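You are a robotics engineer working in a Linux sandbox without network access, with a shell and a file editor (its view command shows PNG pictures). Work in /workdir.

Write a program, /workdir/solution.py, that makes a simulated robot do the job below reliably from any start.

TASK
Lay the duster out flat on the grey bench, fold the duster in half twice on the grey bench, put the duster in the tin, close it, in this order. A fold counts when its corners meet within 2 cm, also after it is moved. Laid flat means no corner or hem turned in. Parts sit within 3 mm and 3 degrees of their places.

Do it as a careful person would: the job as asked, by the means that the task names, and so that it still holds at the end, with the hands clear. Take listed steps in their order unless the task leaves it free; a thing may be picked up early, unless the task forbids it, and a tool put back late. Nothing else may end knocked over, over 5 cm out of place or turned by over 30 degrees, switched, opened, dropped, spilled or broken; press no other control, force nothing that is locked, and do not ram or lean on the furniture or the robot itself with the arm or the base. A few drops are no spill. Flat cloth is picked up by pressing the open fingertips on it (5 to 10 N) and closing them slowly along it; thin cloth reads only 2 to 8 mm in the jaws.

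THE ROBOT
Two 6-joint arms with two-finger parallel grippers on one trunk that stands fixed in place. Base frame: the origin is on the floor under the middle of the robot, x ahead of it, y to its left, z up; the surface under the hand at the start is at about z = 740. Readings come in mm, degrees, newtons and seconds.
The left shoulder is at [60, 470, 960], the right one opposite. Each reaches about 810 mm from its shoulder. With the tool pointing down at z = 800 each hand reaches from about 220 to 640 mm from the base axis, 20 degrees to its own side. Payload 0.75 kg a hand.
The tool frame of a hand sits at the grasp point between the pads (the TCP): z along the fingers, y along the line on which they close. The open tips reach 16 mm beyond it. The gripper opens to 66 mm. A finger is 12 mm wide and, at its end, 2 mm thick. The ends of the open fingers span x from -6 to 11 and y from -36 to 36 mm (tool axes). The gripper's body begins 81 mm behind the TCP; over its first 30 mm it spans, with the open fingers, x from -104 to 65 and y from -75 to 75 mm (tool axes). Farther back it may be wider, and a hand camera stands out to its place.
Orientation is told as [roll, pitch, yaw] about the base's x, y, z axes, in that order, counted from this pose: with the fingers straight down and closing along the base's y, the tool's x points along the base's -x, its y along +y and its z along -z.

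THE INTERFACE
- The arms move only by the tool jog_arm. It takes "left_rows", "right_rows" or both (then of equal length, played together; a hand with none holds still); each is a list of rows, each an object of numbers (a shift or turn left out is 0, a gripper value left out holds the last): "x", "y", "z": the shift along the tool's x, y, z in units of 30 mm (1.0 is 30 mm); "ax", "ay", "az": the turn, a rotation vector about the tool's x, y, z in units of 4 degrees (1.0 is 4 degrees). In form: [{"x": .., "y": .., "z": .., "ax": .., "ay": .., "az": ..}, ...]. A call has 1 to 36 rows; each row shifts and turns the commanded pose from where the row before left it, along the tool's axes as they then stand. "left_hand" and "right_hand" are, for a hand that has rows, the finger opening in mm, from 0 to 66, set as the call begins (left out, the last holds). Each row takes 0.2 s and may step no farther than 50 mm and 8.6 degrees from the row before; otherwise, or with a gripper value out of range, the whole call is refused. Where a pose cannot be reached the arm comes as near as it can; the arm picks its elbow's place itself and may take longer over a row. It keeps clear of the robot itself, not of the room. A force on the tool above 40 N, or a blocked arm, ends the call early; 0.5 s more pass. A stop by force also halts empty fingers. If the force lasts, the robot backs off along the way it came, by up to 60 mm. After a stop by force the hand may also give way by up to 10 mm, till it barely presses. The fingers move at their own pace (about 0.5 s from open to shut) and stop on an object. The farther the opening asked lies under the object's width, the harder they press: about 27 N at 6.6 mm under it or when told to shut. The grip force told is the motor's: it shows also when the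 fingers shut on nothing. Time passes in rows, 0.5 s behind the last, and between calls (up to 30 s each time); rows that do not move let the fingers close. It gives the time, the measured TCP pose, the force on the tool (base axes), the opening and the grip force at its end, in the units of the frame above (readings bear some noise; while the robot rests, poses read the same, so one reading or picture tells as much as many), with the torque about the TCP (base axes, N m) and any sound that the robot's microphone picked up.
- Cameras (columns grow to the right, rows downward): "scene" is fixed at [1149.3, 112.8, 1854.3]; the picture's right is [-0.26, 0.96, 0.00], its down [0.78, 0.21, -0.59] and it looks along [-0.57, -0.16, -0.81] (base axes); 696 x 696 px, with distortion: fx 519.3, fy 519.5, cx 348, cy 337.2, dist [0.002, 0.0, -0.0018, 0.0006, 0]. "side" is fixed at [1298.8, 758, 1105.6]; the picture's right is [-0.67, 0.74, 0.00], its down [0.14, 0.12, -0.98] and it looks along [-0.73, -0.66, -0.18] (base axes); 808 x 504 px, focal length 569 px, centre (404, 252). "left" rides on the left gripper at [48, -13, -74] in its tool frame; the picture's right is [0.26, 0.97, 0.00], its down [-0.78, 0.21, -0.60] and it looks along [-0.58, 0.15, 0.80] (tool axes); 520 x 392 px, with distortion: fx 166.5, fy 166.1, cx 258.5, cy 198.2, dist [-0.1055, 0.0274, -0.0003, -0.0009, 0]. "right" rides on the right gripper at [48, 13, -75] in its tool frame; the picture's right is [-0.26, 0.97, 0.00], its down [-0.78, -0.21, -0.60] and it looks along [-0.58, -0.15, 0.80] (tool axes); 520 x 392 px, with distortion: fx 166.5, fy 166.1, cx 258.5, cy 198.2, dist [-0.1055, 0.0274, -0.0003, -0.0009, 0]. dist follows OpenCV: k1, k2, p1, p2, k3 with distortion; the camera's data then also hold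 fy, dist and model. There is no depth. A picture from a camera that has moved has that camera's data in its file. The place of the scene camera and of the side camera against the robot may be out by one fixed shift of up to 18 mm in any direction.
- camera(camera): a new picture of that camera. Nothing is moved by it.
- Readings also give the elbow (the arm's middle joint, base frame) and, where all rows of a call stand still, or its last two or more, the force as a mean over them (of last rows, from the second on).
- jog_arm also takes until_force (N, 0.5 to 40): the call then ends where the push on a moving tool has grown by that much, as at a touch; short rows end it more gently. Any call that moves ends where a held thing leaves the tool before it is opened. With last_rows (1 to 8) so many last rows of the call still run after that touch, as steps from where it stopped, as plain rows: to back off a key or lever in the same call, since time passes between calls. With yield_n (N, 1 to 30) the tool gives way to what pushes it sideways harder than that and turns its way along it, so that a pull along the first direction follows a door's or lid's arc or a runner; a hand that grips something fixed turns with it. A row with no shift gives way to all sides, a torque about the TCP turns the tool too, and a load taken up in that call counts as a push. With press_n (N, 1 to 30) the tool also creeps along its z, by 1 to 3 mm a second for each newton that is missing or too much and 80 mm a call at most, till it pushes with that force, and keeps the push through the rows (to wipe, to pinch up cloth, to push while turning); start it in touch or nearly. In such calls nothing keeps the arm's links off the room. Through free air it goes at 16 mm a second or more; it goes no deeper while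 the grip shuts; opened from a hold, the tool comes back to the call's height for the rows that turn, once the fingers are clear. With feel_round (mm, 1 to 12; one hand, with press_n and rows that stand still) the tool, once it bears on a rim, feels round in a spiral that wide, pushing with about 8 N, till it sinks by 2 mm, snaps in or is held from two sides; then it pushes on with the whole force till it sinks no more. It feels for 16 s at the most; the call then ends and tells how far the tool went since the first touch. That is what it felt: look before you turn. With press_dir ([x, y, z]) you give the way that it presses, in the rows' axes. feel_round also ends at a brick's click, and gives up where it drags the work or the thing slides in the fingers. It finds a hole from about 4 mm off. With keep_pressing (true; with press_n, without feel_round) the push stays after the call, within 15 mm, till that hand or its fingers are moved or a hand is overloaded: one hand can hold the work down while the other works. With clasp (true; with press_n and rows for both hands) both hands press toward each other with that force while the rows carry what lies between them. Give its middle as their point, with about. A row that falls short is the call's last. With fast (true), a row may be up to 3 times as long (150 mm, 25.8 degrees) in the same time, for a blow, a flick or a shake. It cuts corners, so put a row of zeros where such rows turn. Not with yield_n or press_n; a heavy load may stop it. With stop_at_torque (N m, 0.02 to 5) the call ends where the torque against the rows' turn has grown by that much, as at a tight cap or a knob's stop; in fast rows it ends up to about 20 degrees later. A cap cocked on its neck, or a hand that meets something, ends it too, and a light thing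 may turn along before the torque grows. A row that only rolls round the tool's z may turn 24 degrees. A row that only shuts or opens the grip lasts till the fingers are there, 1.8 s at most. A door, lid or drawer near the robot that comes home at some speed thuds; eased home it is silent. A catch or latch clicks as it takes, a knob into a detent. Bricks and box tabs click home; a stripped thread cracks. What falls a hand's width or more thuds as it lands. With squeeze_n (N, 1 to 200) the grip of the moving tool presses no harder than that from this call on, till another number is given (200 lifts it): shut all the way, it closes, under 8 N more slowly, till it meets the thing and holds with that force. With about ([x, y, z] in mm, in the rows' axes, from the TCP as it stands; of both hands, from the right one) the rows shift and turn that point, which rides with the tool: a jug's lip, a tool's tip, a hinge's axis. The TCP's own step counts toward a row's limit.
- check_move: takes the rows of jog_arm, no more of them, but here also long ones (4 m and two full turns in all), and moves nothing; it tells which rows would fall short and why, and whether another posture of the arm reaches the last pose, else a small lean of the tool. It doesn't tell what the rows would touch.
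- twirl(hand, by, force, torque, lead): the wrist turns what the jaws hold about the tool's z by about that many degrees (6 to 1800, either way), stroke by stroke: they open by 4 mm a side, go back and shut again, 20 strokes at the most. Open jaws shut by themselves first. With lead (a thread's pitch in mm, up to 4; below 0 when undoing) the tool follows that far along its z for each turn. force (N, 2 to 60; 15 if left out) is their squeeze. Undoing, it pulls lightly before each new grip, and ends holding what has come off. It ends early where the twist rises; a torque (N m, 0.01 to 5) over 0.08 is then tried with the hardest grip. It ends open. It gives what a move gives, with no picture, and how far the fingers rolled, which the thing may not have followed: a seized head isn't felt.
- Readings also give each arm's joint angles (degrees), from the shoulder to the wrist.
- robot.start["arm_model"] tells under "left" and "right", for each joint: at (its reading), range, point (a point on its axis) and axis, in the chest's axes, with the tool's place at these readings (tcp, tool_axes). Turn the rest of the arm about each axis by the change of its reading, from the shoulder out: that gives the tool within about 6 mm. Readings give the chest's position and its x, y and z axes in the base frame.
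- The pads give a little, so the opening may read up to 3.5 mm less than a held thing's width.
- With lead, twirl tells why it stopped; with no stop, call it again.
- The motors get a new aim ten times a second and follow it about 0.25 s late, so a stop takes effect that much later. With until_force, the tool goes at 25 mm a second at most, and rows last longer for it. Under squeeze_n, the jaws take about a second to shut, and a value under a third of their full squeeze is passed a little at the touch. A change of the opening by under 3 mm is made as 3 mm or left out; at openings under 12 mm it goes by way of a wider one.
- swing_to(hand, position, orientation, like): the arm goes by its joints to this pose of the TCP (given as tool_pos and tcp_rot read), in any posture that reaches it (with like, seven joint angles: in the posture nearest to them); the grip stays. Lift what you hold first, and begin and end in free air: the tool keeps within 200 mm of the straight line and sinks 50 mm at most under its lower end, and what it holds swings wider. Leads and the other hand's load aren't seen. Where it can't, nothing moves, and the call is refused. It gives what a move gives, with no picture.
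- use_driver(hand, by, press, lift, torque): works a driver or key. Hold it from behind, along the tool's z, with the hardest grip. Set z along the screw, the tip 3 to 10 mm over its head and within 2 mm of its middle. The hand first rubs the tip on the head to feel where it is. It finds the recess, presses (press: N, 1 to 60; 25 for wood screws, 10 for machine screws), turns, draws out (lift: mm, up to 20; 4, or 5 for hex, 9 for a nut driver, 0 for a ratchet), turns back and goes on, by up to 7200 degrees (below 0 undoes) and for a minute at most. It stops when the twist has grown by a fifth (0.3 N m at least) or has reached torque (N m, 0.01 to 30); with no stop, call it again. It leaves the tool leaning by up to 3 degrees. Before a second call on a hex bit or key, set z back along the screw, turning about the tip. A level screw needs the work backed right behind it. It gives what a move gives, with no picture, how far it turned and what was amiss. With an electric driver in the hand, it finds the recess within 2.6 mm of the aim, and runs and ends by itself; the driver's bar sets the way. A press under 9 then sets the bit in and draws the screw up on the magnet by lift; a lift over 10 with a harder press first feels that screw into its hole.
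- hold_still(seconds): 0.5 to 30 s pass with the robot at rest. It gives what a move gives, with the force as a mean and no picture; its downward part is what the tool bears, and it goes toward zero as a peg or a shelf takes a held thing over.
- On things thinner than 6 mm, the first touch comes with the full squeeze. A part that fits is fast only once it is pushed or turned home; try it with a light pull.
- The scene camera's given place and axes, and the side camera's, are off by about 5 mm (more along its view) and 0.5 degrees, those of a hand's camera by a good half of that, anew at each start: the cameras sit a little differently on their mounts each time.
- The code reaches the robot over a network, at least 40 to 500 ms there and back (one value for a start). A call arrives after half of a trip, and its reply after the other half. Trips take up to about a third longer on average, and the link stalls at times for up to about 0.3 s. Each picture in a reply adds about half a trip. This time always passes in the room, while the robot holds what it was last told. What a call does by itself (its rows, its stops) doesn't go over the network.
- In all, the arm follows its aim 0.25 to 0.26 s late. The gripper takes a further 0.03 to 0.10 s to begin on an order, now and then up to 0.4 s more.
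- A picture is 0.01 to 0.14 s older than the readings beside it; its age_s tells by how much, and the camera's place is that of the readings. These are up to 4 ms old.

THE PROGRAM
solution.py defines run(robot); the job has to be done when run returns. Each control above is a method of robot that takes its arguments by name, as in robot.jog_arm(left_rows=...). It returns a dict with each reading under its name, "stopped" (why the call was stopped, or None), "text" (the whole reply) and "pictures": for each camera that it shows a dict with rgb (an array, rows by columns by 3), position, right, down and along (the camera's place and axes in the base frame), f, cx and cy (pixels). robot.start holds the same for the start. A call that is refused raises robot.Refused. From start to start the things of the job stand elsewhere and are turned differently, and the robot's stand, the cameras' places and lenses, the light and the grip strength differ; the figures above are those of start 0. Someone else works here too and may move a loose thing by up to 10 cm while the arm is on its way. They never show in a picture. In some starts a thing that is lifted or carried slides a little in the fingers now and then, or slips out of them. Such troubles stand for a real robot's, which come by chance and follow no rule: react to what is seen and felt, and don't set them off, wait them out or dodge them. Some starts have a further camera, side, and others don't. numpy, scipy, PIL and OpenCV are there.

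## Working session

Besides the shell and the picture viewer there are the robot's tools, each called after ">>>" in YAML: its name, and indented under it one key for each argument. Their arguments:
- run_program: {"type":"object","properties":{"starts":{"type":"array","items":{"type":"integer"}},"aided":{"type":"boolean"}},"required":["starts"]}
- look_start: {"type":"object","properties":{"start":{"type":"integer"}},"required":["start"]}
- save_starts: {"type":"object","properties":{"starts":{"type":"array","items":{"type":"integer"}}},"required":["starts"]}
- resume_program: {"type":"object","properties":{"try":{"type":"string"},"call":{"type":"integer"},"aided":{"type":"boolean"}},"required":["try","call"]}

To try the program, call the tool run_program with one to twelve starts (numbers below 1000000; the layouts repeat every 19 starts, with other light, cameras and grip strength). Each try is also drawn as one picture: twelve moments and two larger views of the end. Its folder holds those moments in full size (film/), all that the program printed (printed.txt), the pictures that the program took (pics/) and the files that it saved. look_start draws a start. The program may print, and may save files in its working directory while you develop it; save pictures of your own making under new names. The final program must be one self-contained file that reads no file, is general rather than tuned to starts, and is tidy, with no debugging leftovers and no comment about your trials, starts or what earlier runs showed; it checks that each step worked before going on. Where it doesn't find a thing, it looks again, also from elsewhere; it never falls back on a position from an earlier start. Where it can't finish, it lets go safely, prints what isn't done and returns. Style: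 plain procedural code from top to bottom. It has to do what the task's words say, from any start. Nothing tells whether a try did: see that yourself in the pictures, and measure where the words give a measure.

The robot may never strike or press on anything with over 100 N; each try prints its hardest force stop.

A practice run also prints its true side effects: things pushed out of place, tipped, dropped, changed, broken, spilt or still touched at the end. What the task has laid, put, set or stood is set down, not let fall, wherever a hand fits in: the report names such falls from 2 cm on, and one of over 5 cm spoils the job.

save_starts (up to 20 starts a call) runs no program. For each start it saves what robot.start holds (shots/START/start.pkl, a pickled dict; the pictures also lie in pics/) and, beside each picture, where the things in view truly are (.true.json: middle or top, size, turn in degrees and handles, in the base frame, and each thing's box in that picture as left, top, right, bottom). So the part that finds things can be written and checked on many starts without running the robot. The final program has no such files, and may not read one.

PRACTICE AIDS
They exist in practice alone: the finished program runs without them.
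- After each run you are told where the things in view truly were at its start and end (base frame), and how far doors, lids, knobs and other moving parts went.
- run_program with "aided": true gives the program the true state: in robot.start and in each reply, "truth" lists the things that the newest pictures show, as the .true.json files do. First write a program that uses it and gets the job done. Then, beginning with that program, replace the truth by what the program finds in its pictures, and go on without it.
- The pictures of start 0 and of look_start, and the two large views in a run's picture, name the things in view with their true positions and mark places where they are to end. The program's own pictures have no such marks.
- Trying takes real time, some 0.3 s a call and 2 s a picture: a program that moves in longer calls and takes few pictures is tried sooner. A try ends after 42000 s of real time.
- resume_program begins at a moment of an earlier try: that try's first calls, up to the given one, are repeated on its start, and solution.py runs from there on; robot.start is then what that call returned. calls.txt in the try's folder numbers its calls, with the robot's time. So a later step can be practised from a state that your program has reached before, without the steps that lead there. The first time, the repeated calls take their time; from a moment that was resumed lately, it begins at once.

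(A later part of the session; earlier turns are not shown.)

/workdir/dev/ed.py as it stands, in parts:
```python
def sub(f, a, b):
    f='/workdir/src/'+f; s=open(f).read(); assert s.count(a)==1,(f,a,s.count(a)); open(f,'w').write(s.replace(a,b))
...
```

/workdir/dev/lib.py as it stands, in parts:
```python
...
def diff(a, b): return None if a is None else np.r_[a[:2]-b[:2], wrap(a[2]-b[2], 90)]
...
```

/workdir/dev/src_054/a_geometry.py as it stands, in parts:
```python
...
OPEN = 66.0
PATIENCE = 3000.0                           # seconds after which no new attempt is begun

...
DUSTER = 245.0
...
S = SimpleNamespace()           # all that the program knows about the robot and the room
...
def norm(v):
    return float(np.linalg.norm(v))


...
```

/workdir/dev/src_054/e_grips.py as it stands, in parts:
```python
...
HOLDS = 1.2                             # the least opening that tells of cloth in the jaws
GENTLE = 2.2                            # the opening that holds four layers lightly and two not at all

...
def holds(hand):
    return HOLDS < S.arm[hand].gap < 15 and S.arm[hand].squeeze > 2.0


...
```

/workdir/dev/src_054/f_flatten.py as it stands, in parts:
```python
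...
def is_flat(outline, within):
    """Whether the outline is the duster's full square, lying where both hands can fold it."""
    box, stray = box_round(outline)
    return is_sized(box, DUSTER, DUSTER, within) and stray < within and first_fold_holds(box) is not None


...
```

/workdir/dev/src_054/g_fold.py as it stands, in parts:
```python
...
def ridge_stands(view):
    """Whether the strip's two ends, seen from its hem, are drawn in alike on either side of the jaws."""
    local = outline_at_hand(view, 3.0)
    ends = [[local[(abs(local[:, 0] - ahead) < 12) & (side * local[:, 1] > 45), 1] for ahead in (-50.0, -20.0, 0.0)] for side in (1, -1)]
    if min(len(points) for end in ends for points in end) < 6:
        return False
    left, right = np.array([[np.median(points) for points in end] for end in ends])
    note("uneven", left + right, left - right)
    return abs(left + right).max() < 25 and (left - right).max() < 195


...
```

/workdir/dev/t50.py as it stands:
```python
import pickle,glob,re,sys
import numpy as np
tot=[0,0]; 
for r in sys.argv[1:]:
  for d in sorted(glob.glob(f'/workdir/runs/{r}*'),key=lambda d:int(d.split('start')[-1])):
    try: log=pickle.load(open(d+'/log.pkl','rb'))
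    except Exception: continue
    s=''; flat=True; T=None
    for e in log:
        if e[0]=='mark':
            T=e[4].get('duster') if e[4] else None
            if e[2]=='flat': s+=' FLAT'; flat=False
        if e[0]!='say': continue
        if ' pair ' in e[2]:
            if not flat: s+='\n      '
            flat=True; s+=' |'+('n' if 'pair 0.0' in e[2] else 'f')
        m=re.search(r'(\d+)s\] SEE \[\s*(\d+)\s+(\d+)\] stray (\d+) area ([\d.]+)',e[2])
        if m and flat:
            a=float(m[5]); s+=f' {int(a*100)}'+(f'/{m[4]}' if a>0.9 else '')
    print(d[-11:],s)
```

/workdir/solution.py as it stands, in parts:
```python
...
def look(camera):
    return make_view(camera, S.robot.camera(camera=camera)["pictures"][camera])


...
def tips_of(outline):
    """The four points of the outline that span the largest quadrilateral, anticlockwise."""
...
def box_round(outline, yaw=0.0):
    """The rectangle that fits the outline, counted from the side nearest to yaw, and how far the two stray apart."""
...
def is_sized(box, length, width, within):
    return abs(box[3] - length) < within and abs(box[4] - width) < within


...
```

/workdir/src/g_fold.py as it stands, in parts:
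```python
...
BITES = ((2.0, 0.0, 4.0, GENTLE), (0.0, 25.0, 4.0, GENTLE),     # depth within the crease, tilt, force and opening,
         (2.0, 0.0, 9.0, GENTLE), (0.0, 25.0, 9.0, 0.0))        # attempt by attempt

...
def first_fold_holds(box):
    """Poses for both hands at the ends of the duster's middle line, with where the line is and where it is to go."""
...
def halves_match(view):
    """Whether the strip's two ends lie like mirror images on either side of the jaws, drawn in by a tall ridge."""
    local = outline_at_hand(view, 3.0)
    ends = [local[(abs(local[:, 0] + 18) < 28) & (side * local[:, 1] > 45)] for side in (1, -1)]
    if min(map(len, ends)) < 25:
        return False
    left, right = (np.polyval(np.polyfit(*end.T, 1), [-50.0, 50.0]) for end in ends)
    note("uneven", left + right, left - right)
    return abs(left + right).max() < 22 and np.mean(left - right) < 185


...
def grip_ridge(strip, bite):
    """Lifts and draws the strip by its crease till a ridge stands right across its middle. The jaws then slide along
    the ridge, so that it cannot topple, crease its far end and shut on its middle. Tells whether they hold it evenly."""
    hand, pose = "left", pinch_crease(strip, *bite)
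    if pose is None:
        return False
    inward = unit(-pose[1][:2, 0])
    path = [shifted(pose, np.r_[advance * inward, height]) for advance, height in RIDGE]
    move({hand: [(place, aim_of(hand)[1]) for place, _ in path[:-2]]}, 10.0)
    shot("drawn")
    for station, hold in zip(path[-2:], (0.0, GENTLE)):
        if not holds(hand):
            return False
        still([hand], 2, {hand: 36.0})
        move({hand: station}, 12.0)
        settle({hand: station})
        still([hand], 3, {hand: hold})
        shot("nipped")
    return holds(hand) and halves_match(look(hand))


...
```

View /workdir/pics/m.png

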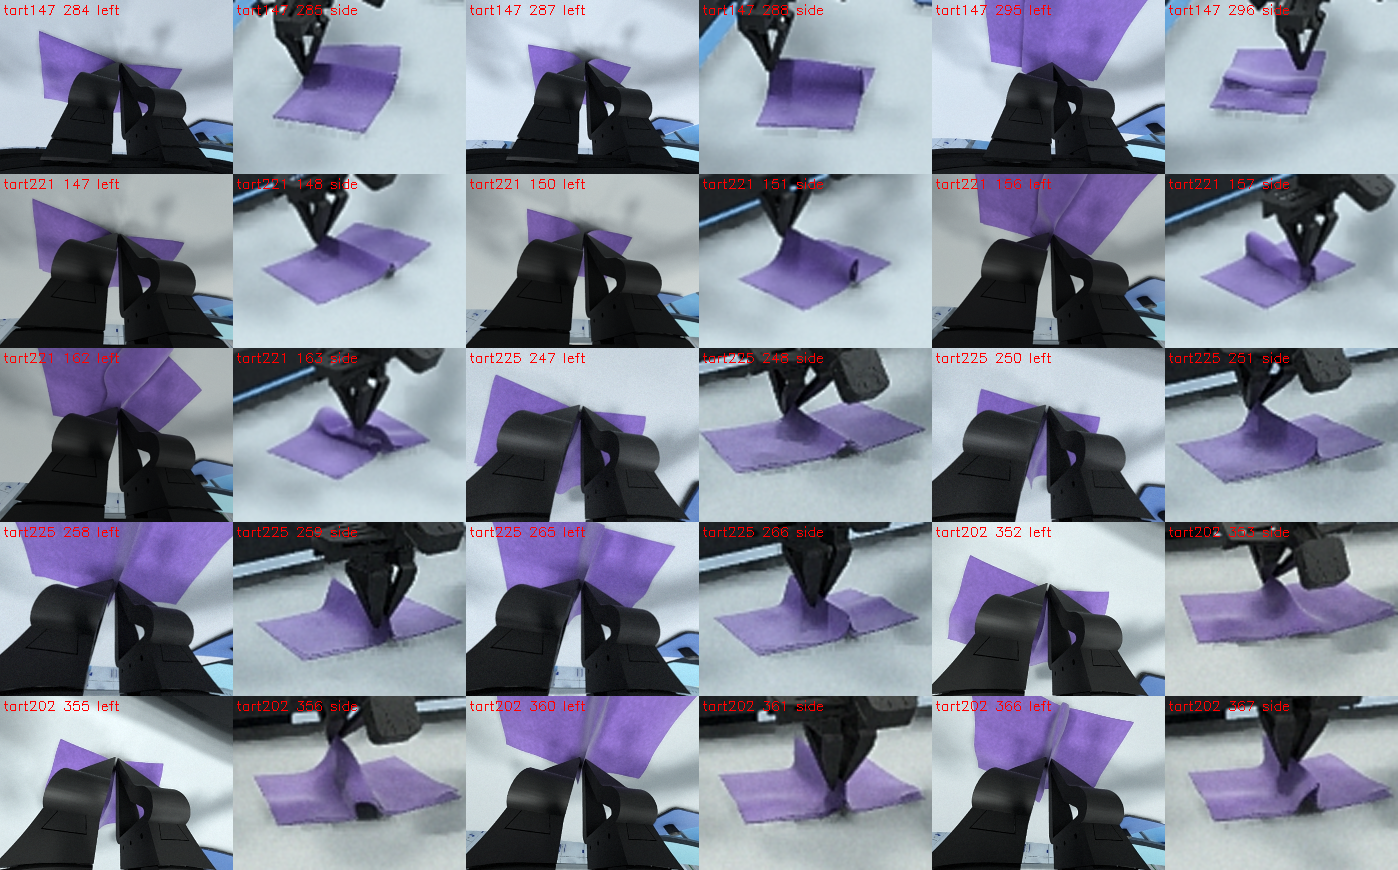

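```bash
cd /workdir; cp -r src dev/src_056; python3 - <<'E'
exec(open('/workdir/dev/ed.py').read())
sub('g_fold.py','''(2.0, 0.0, 9.0, GENTLE), (0.0, 25.0, 9.0, 0.0))        # attempt''','''(1.0, 25.0, 9.0, 0.0), (2.0, 0.0, 9.0, 0.0))           # attempt''')
sub('g_fold.py','''on either side of the jaws, drawn in by a tall ridge."""''','''on either side of the jaws."""''')
sub('g_fold.py','''    return abs(left + right).max() < 22 and np.mean(left - right) < 185''','''    return abs(left + right).max() < 22 and abs(np.diff(left - right)[0]) < 45''')
sub('g_fold.py','''    return holds(hand) and halves_match(look(hand))''','''    return FOUR_LAYERS[0] < S.arm[hand].gap < FOUR_LAYERS[1] and halves_match(look(hand))''')
sub('g_fold.py','''Tells whether they hold it evenly."""''','''Tells whether they hold all its layers evenly."""''')
sub('e_grips.py','''GENTLE = 2.2 ''','''FOUR_LAYERS = (2.7, 7.0)                # the openings that tell of four layers
GENTLE = 2.2 ''')
sub('f_flatten.py','''    box, stray = box_round(outline)
    return is_sized(box, DUSTER, DUSTER, within) and stray < within and first_fold_holds(box) is not None''','''    (box, stray), tips = box_round(outline), tips_of(outline)
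    shortest = np.linalg.norm(tips - np.roll(tips, 1, 0), axis=1).min()
    return (is_sized(box, DUSTER, DUSTER, within) and stray < within and shortest > DUSTER - 8 - within
            and first_fold_holds(box) is not None)''')
sub('a_geometry.py','PATIENCE = 3000.0','PATIENCE = 4000.0')
E
sed -i 's/^LIMIT = .*/LIMIT = 1100/' dev/full.py; dev/build.sh dev/full.py; python3 dev/names.py solution.py x; python3 dev/smoke.py 048_start40 130 "(globals().update(clear_lid=lambda:None), fold_again(np.array([396.0, 40.7, -0.4, 119.0, 243.0])))" 3.4 100 | cut -c1-160 | tail -5;  python3 dev/smoke.py 048_start40 100 "lay_flat()" 3.4 30 | cut -c1-160 | tail -3; python3 dev/t50.py 055 056 | cut -c1-220 | tail -30
```

```text
BUILD OK
unused ['layout', 'rect_of', 'restore']
[73 73s] shot nipped [362.4  37.5  18.4] gap 3.4 grip 9.0 F 0.0 [  4   9 242 244 245 247] top 18.0
[73 73s] uneven [10.6  4.2] [170.6 161.9]
[81 81s] SEE [121 118] stray 7 area 0.25 | open 0.51 [  4   9 242 244 245 247] top 18
[82 82s] packet [121. 145.] 0.68
(None, None) 82 calls 2.3 s
[0 0s] SEE [242 241] stray 6 area 1.02 | open 0.9 [219 231 236 238 322 332] top 18
[444.    6.1   0.1 242.5 241.4] 0 calls 1.7 s
55_start135  47 |f 80 85 95/14 96/15 101/4 FLAT
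55_start145  47 |f 51 |n 54 |f 85 92/49 85 91/44 |n 96/21 99/20 102/12 102/11 102/11 |f 83 87 102/5 FLAT
55_start149  44 |f 73 84 98/9 FLAT
55_start154  47 |f 78 82 87 84 87 |f 94/29 94/12 102/4 FLAT
55_start164  45 |f 44 |n 38 |f 44 |f 44 |f 34 |n 34 |n 60 61 62 76 95/31 91/27
55_start168  45 |f 93/16 99/8 FLAT
55_start173  45 |f 72 82 83 94/14 100/4 FLAT
55_start183  48 |f 70 |n 83 88 95/14 94/10 97/12 |f 84 86 99/12 99/9 FLAT
55_start187  43 |f 76 78 72 77 |f 51 |f 50 |n 49 |f 32 |n 34 |n 28 |f
55_start192  48 |f 77 85 93/20 90 93/18 |f 85 90 95/24 95/22 96/19 |n 93/18 100/7 FLAT
55_start202  44 |f 47 |n 51 |f 74 70 87 88 88 |n 100/13 101/5 FLAT
55_start206  47 |f 90 91/17 103/4 FLAT
56_start137  38 |f 31 |n 33 |f 47 |n 47 |n 80 79 84 97/14 96/14 98/13 |f 77
56_start138  35 |f 40 |n 40 |n 40 |n 40 36 |n 71 |f 74 76 99/4 FLAT
56_start142  37 |f 37 |f 37 |f 37 42 |n 36 |f 38 |n 38 |f 39 |f 49 |n 59 70 93/23 91/14
56_start146  43 |f 80 94/17 98/16 100/9 FLAT
56_start147  31 |n 55 |f 72 85 86 93/17 92/14 94/18 |n 86 102/9 FLAT
56_start148  46 |f 62 |n 90 87 98/15 96/15 97/14 |f 85 83 96/14 91/15 96/11 |f 76 92/16 96/11 97/10 98/12 |n 85
56_start150  35 |f 85 100/4 FLAT
56_start151  35 |n 35 |f 51 |n 84 100/8 FLAT
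56_start152  41 |f 52 |n 64 |f 60 64 100/6 FLAT
56_start211  41 |f 68 80 96/17 93/15 97/22 |n 78 99/12 102/4 FLAT
56_start221  43 |f 68 90 101/6 FLAT
       |f 34 |f 32 |n
56_start225  48 |f 55 |n 95/11 95/11 100/11 101/10 101/8 FLAT
       |f
```

>>> run_program:
  starts: [210,212,213,214,215,216,217,219,220,223,227,228]
  aided: true

```text
start 210: the program ran to its end; ended at 1101 s after 787 calls; force stops 0; side effects: none; picture: runs/057_start210/film.png
truly, at the start (base frame, mm): duster middle [345.0, 72.0, 756.0], its own corners [[364.0, 211.0, 741.0], [345.0, 92.0, 741.0], [376.0, -70.0, 741.0], [310.0, 93.0, 775.0]], 33% lying open; grey bench top [480.0, 60.0, 740.0], turned -90.0 degrees; box top [355.0, -218.0, 744.0], turned -82.0 degrees; tin middle [355.0, -218.0, 762.0], turned -82.0 degrees; blue lid middle [442.0, 386.0, 757.0], turned -81.0 degrees
truly, at the end (base frame, mm): duster middle [300.0, 22.0, 751.0], its own corners [[417.0, -27.0, 752.0], [230.0, -63.0, 752.0], [287.0, 130.0, 743.0], [328.0, 107.0, 741.0]], 42% lying open; grey bench top [480.0, 60.0, 740.0], turned -90.0 degrees; box top [306.0, -257.0, 744.0], turned -82.0 degrees; tin middle [306.0, -257.0, 762.0], turned -82.0 degrees; blue lid middle [520.0, 426.0, 757.0], turned -90.0 degrees
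time limit
wall 6864

start 212: the program ran to its end; ended at 1101 s after 687 calls; force stops 0; side effects: lens cloth is still touched; picture: runs/057_start212/film.png
truly, at the start (base frame, mm): duster middle [409.0, 22.0, 753.0], its own corners [[375.0, 162.0, 746.0], [395.0, 51.0, 741.0], [488.0, -77.0, 741.0], [512.0, 35.0, 742.0]], 43% lying open; grey bench top [530.0, 60.0, 740.0], turned -90.0 degrees; box top [430.0, -221.0, 744.0], turned 4.0 degrees; tin middle [430.0, -221.0, 762.0], turned 4.0 degrees; blue lid middle [444.0, 279.0, 757.0], turned 154.0 degrees
truly, at the end (base frame, mm): duster middle [473.0, -7.0, 748.0], its own corners [[510.0, 50.0, 775.0], [464.0, 74.0, 741.0], [469.0, 73.0, 741.0], [468.0, -14.0, 741.0]], 26% lying open; grey bench top [530.0, 60.0, 740.0], turned -90.0 degrees; box top [430.0, -221.0, 744.0], turned 4.0 degrees; tin middle [430.0, -221.0, 762.0], turned 4.0 degrees; blue lid middle [525.0, 433.0, 757.0], turned -179.0 degrees; polishing holder leaflet middle [739.0, -190.0, 508.0], turned -90.0 degrees
time limit
wall 5813

start 213: the program ran to its end; ended at 1101 s after 641 calls; force stops 0; side effects: none; picture: runs/057_start213/film.png
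truly, at the start (base frame, mm): duster middle [338.0, -73.0, 756.0], its own corners [[251.0, 5.0, 763.0], [324.0, -58.0, 741.0], [410.0, -187.0, 741.0], [436.0, -70.0, 741.0]], 35% lying open; grey bench top [530.0, -40.0, 740.0], turned -90.0 degrees; box top [465.0, -358.0, 744.0], turned -152.0 degrees; tin middle [465.0, -358.0, 762.0], turned -152.0 degrees; blue lid middle [468.0, 207.0, 757.0], turned 161.0 degrees
truly, at the end (base frame, mm): duster middle [413.0, 2.0, 741.0], its own corners [[532.0, -120.0, 742.0], [494.0, 83.0, 741.0], [292.0, 120.0, 741.0], [291.0, -121.0, 741.0]], 94% lying open; grey bench top [530.0, -40.0, 740.0], turned -90.0 degrees; box top [465.0, -358.0, 744.0], turned -152.0 degrees; tin middle [465.0, -358.0, 762.0], turned -152.0 degrees; blue lid middle [532.0, 421.0, 757.0], turned 179.0 degrees
time limit
wall 5360

start 214: the program ran to its end; ended at 1101 s after 687 calls; force stops 0; side effects: lens cloth is still touched; picture: runs/057_start214/film.png
truly, at the start (base frame, mm): duster middle [448.0, 43.0, 756.0], its own corners [[451.0, 182.0, 741.0], [457.0, 78.0, 741.0], [494.0, -96.0, 741.0], [403.0, 54.0, 765.0]], 31% lying open; grey bench top [580.0, 60.0, 740.0], turned -90.0 degrees; box top [512.0, -315.0, 744.0], turned 20.0 degrees; tin middle [512.0, -315.0, 762.0], turned 20.0 degrees; blue lid middle [586.0, 415.0, 757.0], turned 135.0 degrees
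truly, at the end (base frame, mm): duster middle [492.0, 45.0, 812.0], its own corners [[503.0, 170.0, 760.0], [496.0, 167.0, 753.0], [497.0, -80.0, 759.0], [504.0, -77.0, 764.0]], 13% lying open; grey bench top [580.0, 60.0, 740.0], turned -90.0 degrees; box top [512.0, -315.0, 744.0], turned 20.0 degrees; tin middle [512.0, -315.0, 762.0], turned 20.0 degrees; blue lid middle [520.0, 435.0, 757.0], turned -179.0 degrees
time limit
wall 6002

start 215: the program ran to its end; ended at 1102 s after 690 calls; force stops 0; side effects: lens cloth is still touched; picture: runs/057_start215/film.png
truly, at the start (base frame, mm): duster middle [318.0, -52.0, 757.0], its own corners [[219.0, 23.0, 763.0], [317.0, -34.0, 741.0], [417.0, -150.0, 741.0], [406.0, -26.0, 741.0]], 33% lying open; grey bench top [530.0, -40.0, 740.0], turned -90.0 degrees; box top [470.0, -388.0, 744.0], turned -26.0 degrees; tin middle [470.0, -388.0, 762.0], turned -26.0 degrees; blue lid middle [432.0, 176.0, 757.0], turned -83.0 degrees
truly, at the end (base frame, mm): duster middle [314.0, 6.0, 745.0], its own corners [[304.0, 141.0, 740.0], [393.0, 1.0, 752.0], [310.0, -145.0, 741.0], [342.0, 12.0, 756.0]], 38% lying open; grey bench top [530.0, -40.0, 740.0], turned -90.0 degrees; box top [470.0, -388.0, 744.0], turned -26.0 degrees; tin middle [470.0, -388.0, 762.0], turned -26.0 degrees; blue lid middle [509.0, 439.0, 757.0], turned -89.0 degrees
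time limit
wall 5035

start 216: the program ran to its end; ended at 1101 s after 868 calls; force stops 0; side effects: lens cloth is still touched; picture: runs/057_start216/film.png
truly, at the start (base frame, mm): duster middle [361.0, -36.0, 752.0], its own corners [[300.0, 99.0, 741.0], [356.0, -4.0, 741.0], [433.0, -153.0, 741.0], [464.0, -67.0, 741.0]], 42% lying open; grey bench top [480.0, 10.0, 740.0], turned -90.0 degrees; box top [400.0, -286.0, 744.0], turned 97.0 degrees; tin middle [400.0, -286.0, 762.0], turned 97.0 degrees; blue lid middle [297.0, 244.0, 757.0], turned 171.0 degrees
truly, at the end (base frame, mm): duster middle [442.0, 8.0, 747.0], its own corners [[522.0, 127.0, 741.0], [527.0, -111.0, 748.0], [327.0, -101.0, 740.0], [405.0, 106.0, 754.0]], 69% lying open; grey bench top [480.0, 10.0, 740.0], turned -90.0 degrees; box top [400.0, -286.0, 744.0], turned 97.0 degrees; tin middle [400.0, -286.0, 762.0], turned 97.0 degrees; blue lid middle [523.0, 428.0, 757.0], turned -180.0 degrees
time limit
wall 6099

start 217: the program ran to its end; ended at 1103 s after 636 calls; force stops 0; side effects: lens cloth is still touched; picture: runs/057_start217/film.png
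truly, at the start (base frame, mm): duster middle [382.0, -6.0, 754.0], its own corners [[311.0, 94.0, 778.0], [377.0, 20.0, 741.0], [446.0, -96.0, 743.0], [494.0, -4.0, 741.0]], 41% lying open; grey bench top [530.0, 10.0, 740.0], turned -90.0 degrees; box top [366.0, -282.0, 744.0], turned 105.0 degrees; tin middle [366.0, -282.0, 762.0], turned 105.0 degrees; blue lid middle [415.0, 270.0, 757.0], turned 126.0 degrees
truly, at the end (base frame, mm): duster middle [372.0, 1.0, 743.0], its own corners [[258.0, -124.0, 740.0], [465.0, -117.0, 749.0], [506.0, 121.0, 740.0], [266.0, 108.0, 741.0]], 93% lying open; grey bench top [530.0, 10.0, 740.0], turned -90.0 degrees; box top [366.0, -282.0, 744.0], turned 105.0 degrees; tin middle [366.0, -282.0, 762.0], turned 105.0 degrees; blue lid middle [527.0, 428.0, 757.0], turned -180.0 degrees
time limit
wall 6050

start 219: the program ran to its end; ended at 1102 s after 694 calls; force stops 0; side effects: lens cloth is still touched; picture: runs/057_start219/film.png
truly, at the start (base frame, mm): duster middle [424.0, -12.0, 754.0], its own corners [[335.0, 52.0, 742.0], [423.0, 8.0, 741.0], [515.0, -77.0, 742.0], [535.0, 8.0, 743.0]], 38% lying open; grey bench top [530.0, -40.0, 740.0], turned -90.0 degrees; box top [398.0, -328.0, 744.0], turned -101.0 degrees; tin middle [398.0, -328.0, 762.0], turned -101.0 degrees; blue lid middle [511.0, 324.0, 757.0], turned 135.0 degrees
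truly, at the end (base frame, mm): duster middle [380.0, 44.0, 741.0], its own corners [[422.0, 173.0, 742.0], [426.0, 174.0, 741.0], [450.0, -74.0, 741.0], [448.0, -72.0, 751.0]], 54% lying open; grey bench top [530.0, -40.0, 740.0], turned -90.0 degrees; box top [398.0, -328.0, 744.0], turned -101.0 degrees; tin middle [398.0, -328.0, 762.0], turned -101.0 degrees; blue lid middle [520.0, 428.0, 757.0], turned 178.0 degrees
time limit
wall 5559

start 220: the program ran to its end; ended at 466 s after 335 calls; force stops 0; side effects: none; picture: runs/057_start220/film.png
truly, at the start (base frame, mm): duster middle [369.0, 59.0, 755.0], its own corners [[266.0, 112.0, 746.0], [358.0, 67.0, 741.0], [473.0, -27.0, 741.0], [452.0, 119.0, 741.0]], 38% lying open; grey bench top [530.0, 60.0, 740.0], turned -90.0 degrees; box top [408.0, -233.0, 744.0], turned -91.0 degrees; tin middle [408.0, -233.0, 762.0], turned -91.0 degrees; blue lid middle [515.0, 325.0, 757.0], turned 143.0 degrees
truly, at the end (base frame, mm): duster middle [410.0, -241.0, 747.0], its own corners [[470.0, -184.0, 746.0], [470.0, -186.0, 745.0], [471.0, -196.0, 745.0], [470.0, -189.0, 748.0]], 28% lying open; grey bench top [530.0, 60.0, 740.0], turned -90.0 degrees; box top [408.0, -236.0, 744.0], turned -91.0 degrees; tin middle [408.0, -236.0, 762.0], turned -91.0 degrees; blue lid middle [408.0, -234.0, 796.0], turned 179.0 degrees
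wall 2385

start 223: the program ran to its end; ended at 1104 s after 686 calls; force stops 0; side effects: lens cloth is still touched; picture: runs/057_start223/film.png
truly, at the start (base frame, mm): duster middle [443.0, -80.0, 755.0], its own corners [[370.0, 3.0, 751.0], [437.0, -61.0, 741.0], [536.0, -161.0, 741.0], [539.0, -86.0, 741.0]], 32% lying open; grey bench top [530.0, -40.0, 740.0], turned -90.0 degrees; box top [475.0, -399.0, 744.0], turned -165.0 degrees; tin middle [475.0, -399.0, 762.0], turned -165.0 degrees; blue lid middle [503.0, 197.0, 757.0], turned -12.0 degrees
truly, at the end (base frame, mm): duster middle [525.0, 4.0, 859.0], its own corners [[537.0, 132.0, 753.0], [514.0, 116.0, 911.0], [520.0, -122.0, 901.0], [538.0, -104.0, 742.0]], 12% lying open; grey bench top [530.0, -40.0, 740.0], turned -90.0 degrees; box top [475.0, -399.0, 744.0], turned -165.0 degrees; tin middle [475.0, -399.0, 762.0], turned -165.0 degrees; blue lid middle [520.0, 428.0, 757.0], turned 0.0 degrees
time limit
wall 6070

start 227: the program ran to its end; ended at 1083 s after 799 calls; force stops 0; side effects: none; picture: runs/057_start227/film.png
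truly, at the start (base frame, mm): duster middle [407.0, -94.0, 757.0], its own corners [[308.0, -36.0, 749.0], [399.0, -70.0, 740.0], [509.0, -174.0, 741.0], [492.0, -56.0, 741.0]], 33% lying open; grey bench top [480.0, -90.0, 740.0], turned -90.0 degrees; box top [519.0, -394.0, 744.0], turned 66.0 degrees; tin middle [519.0, -394.0, 762.0], turned 66.0 degrees; blue lid middle [382.0, 136.0, 757.0], turned 98.0 degrees
truly, at the end (base frame, mm): duster middle [522.0, -399.0, 747.0], its own corners [[596.0, -379.0, 745.0], [595.0, -375.0, 748.0], [597.0, -370.0, 746.0], [596.0, -371.0, 745.0]], 28% lying open; grey bench top [480.0, -90.0, 740.0], turned -90.0 degrees; box top [520.0, -395.0, 744.0], turned 66.0 degrees; tin middle [520.0, -395.0, 762.0], turned 66.0 degrees; blue lid middle [522.0, -395.0, 796.0], turned 66.0 degrees
wall 6272

start 228: the program ran to its end; ended at 809 s after 614 calls; force stops 0; side effects: none; picture: runs/057_start228/film.png
truly, at the start (base frame, mm): duster middle [447.0, -36.0, 756.0], its own corners [[350.0, 13.0, 746.0], [440.0, -22.0, 741.0], [552.0, -108.0, 741.0], [541.0, -14.0, 741.0]], 34% lying open; grey bench top [530.0, -40.0, 740.0], turned -90.0 degrees; box top [499.0, -421.0, 744.0], turned 51.0 degrees; tin middle [499.0, -421.0, 762.0], turned 51.0 degrees; blue lid middle [447.0, 228.0, 757.0], turned -44.0 degrees
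truly, at the end (base frame, mm): duster middle [499.0, -422.0, 747.0], its own corners [[495.0, -342.0, 747.0], [495.0, -345.0, 745.0], [492.0, -342.0, 746.0], [489.0, -342.0, 746.0]], 29% lying open; grey bench top [530.0, -40.0, 740.0], turned -90.0 degrees; box top [502.0, -423.0, 744.0], turned 52.0 degrees; tin middle [502.0, -423.0, 762.0], turned 52.0 degrees; blue lid middle [503.0, -425.0, 796.0], turned -38.0 degrees
wall 4445
```

```bash
cd /workdir; python3 dev/t50.py 057 | cut -c1-330; python3 dev/f3.py 057 | sed 's/ s[0-9]* \[/ [/; s/uneven/u/' | cut -c1-250
```

```text
57_start210  37 |f 32 |n 28 |n 31 |f 33 |f 33 46 |f 49 |n 47 |n 84 87 94/14 96/17 99/17 98/18 99/17 |n 73 |n 60 |f 68 |n 73 |n 45 |f 53 |n 53 |n 53 |n 53 35 |n 38 |f 40 |n 41 |n
57_start212  45 |f 44 |f 52 |n 63 |f 69 73 77 84 84 90 84 89 |n 71 91/21 100/10 100/11 101/11 |f 74 87 88 97/6 98/7 97/7 |n 79 96/12 99/7 FLAT
57_start213  37 |f 54 |n 66 88 92/41 89 96/33 92/24 95/30 |f 68 66 90 87 92/44 90 94/37 91/27 |f 73 86 94/33 89 94/34 |n 95/40 90 96/30 |f 71 81 89 85 90 |n 75 90 94/34 91/21
57_start214  37 |f 37 |f 31 |n 63 |n 70 97/11 96/8 97/9 |f 85 100/7 FLAT
       |n 25 |f 50 |f 61 59 77 78 80 78 82 |n 75 88 99/10 99/12 99/7 FLAT
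57_start215  34 |f 34 |f 88 97/19 98/20 101/18 101/18 101/18 |f 92/17 96/17 99/18 100/17 101/19 |f 89 99/17 100/18 101/18 101/18 |f 80 90 99/19 99/18 99/18 |f 76 92/18 91/24 93/17 |f 80 83 88 92/19 92/21 91/17 |n 62 |n
57_start216  44 |f 56 60 93/11 91/11 94/16 |n 88 94/22 98/13 98/8 FLAT
       |n 39 |f 33 |f 33 |n 45 |f 41 |n 36 |f 36 |n 35 |n 35 38 |f 40 |n 45 |n 40 |f 67 |n
57_start217  40 |f 45 |f 36 |n 35 |f 66 74 67 72 |n 70 |f 69 |n 81 91/31 93/30 95/35 95/23 92/28 |n 73 72 86 87 88 |f 68 74 73 66 |n 87
57_start219  40 |n 43 |n 47 |f 46 |f 79 85 91/19 97/28 95/21 98/27 |n 93/23 99/25 100/16 100/15 |f 84 89 102/12 102/12 101/11 |n 68 68 96/8 99/8 99/9 100/10 |f 80 96/10 100/9 FLAT
57_start220  40 |f 75 |n 95/11 98/8 99/5 FLAT FLAT
57_start223  33 |n 52 |f 64 77 72 83 77 82 |n 86 101/6 FLAT
       |n 50 |f 40 |n 77 |f 65 |n 88 91/18 98/13 98/12 98/12 |n
57_start227  34 |f 69 |n 55 |f 51 |n 60 |n 31 |n 32 |f 32 |f 38 |n 44 |f 50 |n 57 65 76 80 83 79 82 |f 69 |n 93/19 100/11 101/10 FLAT
57_start228  37 |f 56 94/9 101/6 FLAT
       |f 39 |n 62 |f 70 |n 74 76 102/4 FLAT FLAT
== 57_start210

== 57_start212
 FLAT@536
   564 see [118 242] [5 11 234 238 245 249] d4.0 d3.3 b:3.3/4(11,221-235) d:3.3/3(11,166-180) n:3.9/29(6,155-163) n:4.5/9(6,156-165) u [0.6 -5.2] [166. 164.8]
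   624 see [119 118] [2 2 3 6 6 7] packet [123.7 121.3] 0.97 taken 3.3 [2 2 4 6 6 8]
   666 see [121 117] [1 5 6 6 11 11] packet [125.1 122.2] 0.92
   672 see [120 122] [1 5 6 6 11 11]
== 57_start213

== 57_start214
 FLAT@278
   305 see [118 241] [4 5 246 246 249 249] d3.2 b:2.4/14(4,237-240) d:2.4/14(1,180-182) n:3.6/26(1,162-163) n:4.1/10(2,162-165) u [3.7 -3.4] [160.3 150.8]
   356 see [129 119] [7 8 9 22 22 29] packet [133.2 130.1] 0.89
   364 see [129 119] [7 8 9 22 22 29]
 FLAT@670
== 57_start215

== 57_start216
 FLAT@207
   236 see [120 242] [2 2 245 246 247 248] d4.7 d0.7 b:1.7/1(4,240-242)
   270 see [122 234] [1 3 245 246 246 247]
   282 see [120 244] [2 4 244 246 246 247] d-0.7 b:1.7/2(4,237-241)
   304 see [120 228] [2 4 241 243 243 245]
   316 see [120 243] [2 5 244 244 246 246] d1.4 b:2.0/22(9,224-231) d:2.0/21(8,174-175) n:1.7/28(33,182-207) n:2.6/1(30,160-192)
   352 see [118 187] [9 26 164 167 190 192]
   363 see [119 209] [8 22 164 168 186 190]
   373 see [119 209] [8 22 164 168 186 190]
== 57_start217

== 57_start219
 FLAT@590
   619 see [120 242] [1 9 247 248 248 249] d2.0 b:4.2/0(9,234-236)
   641 see [121 216] [3 9 234 235 235 235]
   653 see [120 244] [3 11 247 247 248 248] d-0.1 b:10.1/0(10,237-240)
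   675 see [120 242] [3 10 246 247 249 250]
   687 see [120 244] [5 10 247 247 249 249]
== 57_start220
 FLAT@146 pinch [2.0, 0.0]
   172 see [231 237] [196 245 245 245 328 330]
 FLAT@196
   223 see [119 243] [1 3 244 244 247 247] d1.4 b:2.9/4(5,234-240) d:2.9/4(5,196-202) n:3.6/33(5,181-189) n:3.6/9(3,164-168) u [-6.7 7.3] [156.7 159.4]
   270 see [123 121] [3 4 5 10 11 14] packet [124.6 126.8] 0.95 taken 2.7 [3 4 5 11 12 15]
   299 see [120 124] [2 4 5 8 10 12] packet [127.8 122.9] 0.95
== 57_start223
 FLAT@243
   268 see [127 243] [4 10 245 245 247 247] d6.5 d1.0 b:2.9/0(3,237-242)
   297 see [124 226] [1 3 239 239 242 242]
   308 see [120 244] [2 2 244 244 245 245] d0.0 b:1.9/0(3,239-243)
   332 see [123 223] [3 3 239 240 242 243]
   342 see [119 245] [2 4 244 244 246 247] d3.1 d-0.0 b:1.9/34(4,229-233) d:1.9/33(3,163-167) n:2.0/33(4,161-166) n:2.7/1(4,162-167)
   394 see [120 169] [2 4 164 166 167 169]
   406 see [122 218] [2 7 166 167 173 174]
   412 see [122 218] [2 7 166 167 173 174]
== 57_start227
 FLAT@643
   674 see [120 244] [2 2 243 243 244 244] d5.2 d3.0 b:2.7/10(2,235-235) d:2.7/10(2,177-179) n:4.0/22(3,155-159) n:4.9/7(2,158-161) u [-0.6 -0.4] [162. 162.5]
   733 see [123 115] [4 5 5 6 6 7] packet [125.4 125.7] 0.95 taken 2.9 [2 5 6 6 6 7]
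   761 see [121 125] [1 4 5 6 8 9] packet [126.8 125.6] 0.95
== 57_start228
 FLAT@110
   144 see [120 244] [5 5 240 245 245 250] d3.9 b:2.8/0(12,234-249)
   171 see [119 239] [5 12 236 241 248 253]
   183 see [119 248] [5 7 238 243 245 250] d0.5 b:2.8/3(7,234-244) d:2.1/29(7,233-243) n:2.1/29(2,207-208) n:3.5/8(2,208-209) u [0.6 5.7] [123.3 262. ]
   227 see [121 197] [2 2 208 208 209 209]
   240 see [119 237] [2 3 228 229 231 232]
 FLAT@416 pinch [1.8, 0.0]
   449 see [215 243] [200 225 242 245 323 323]
 FLAT@473
   500 see [121 245] [2 3 247 247 248 248] d3.0 b:2.1/29(3,236-238) d:2.1/29(2,199-200) n:4.2/28(2,187-189) n:3.8/11(3,165-167) u [4.1 -9.9] [156.3 161.2]
   550 see [121 127] [2 2 3 3 5 5] packet [122.7 123.1] 0.97 taken 2.8 [2 3 4 4 5 6]
   578 see [125 122] [2 4 4 5 6 7] packet [123. 126.7] 0.97
```

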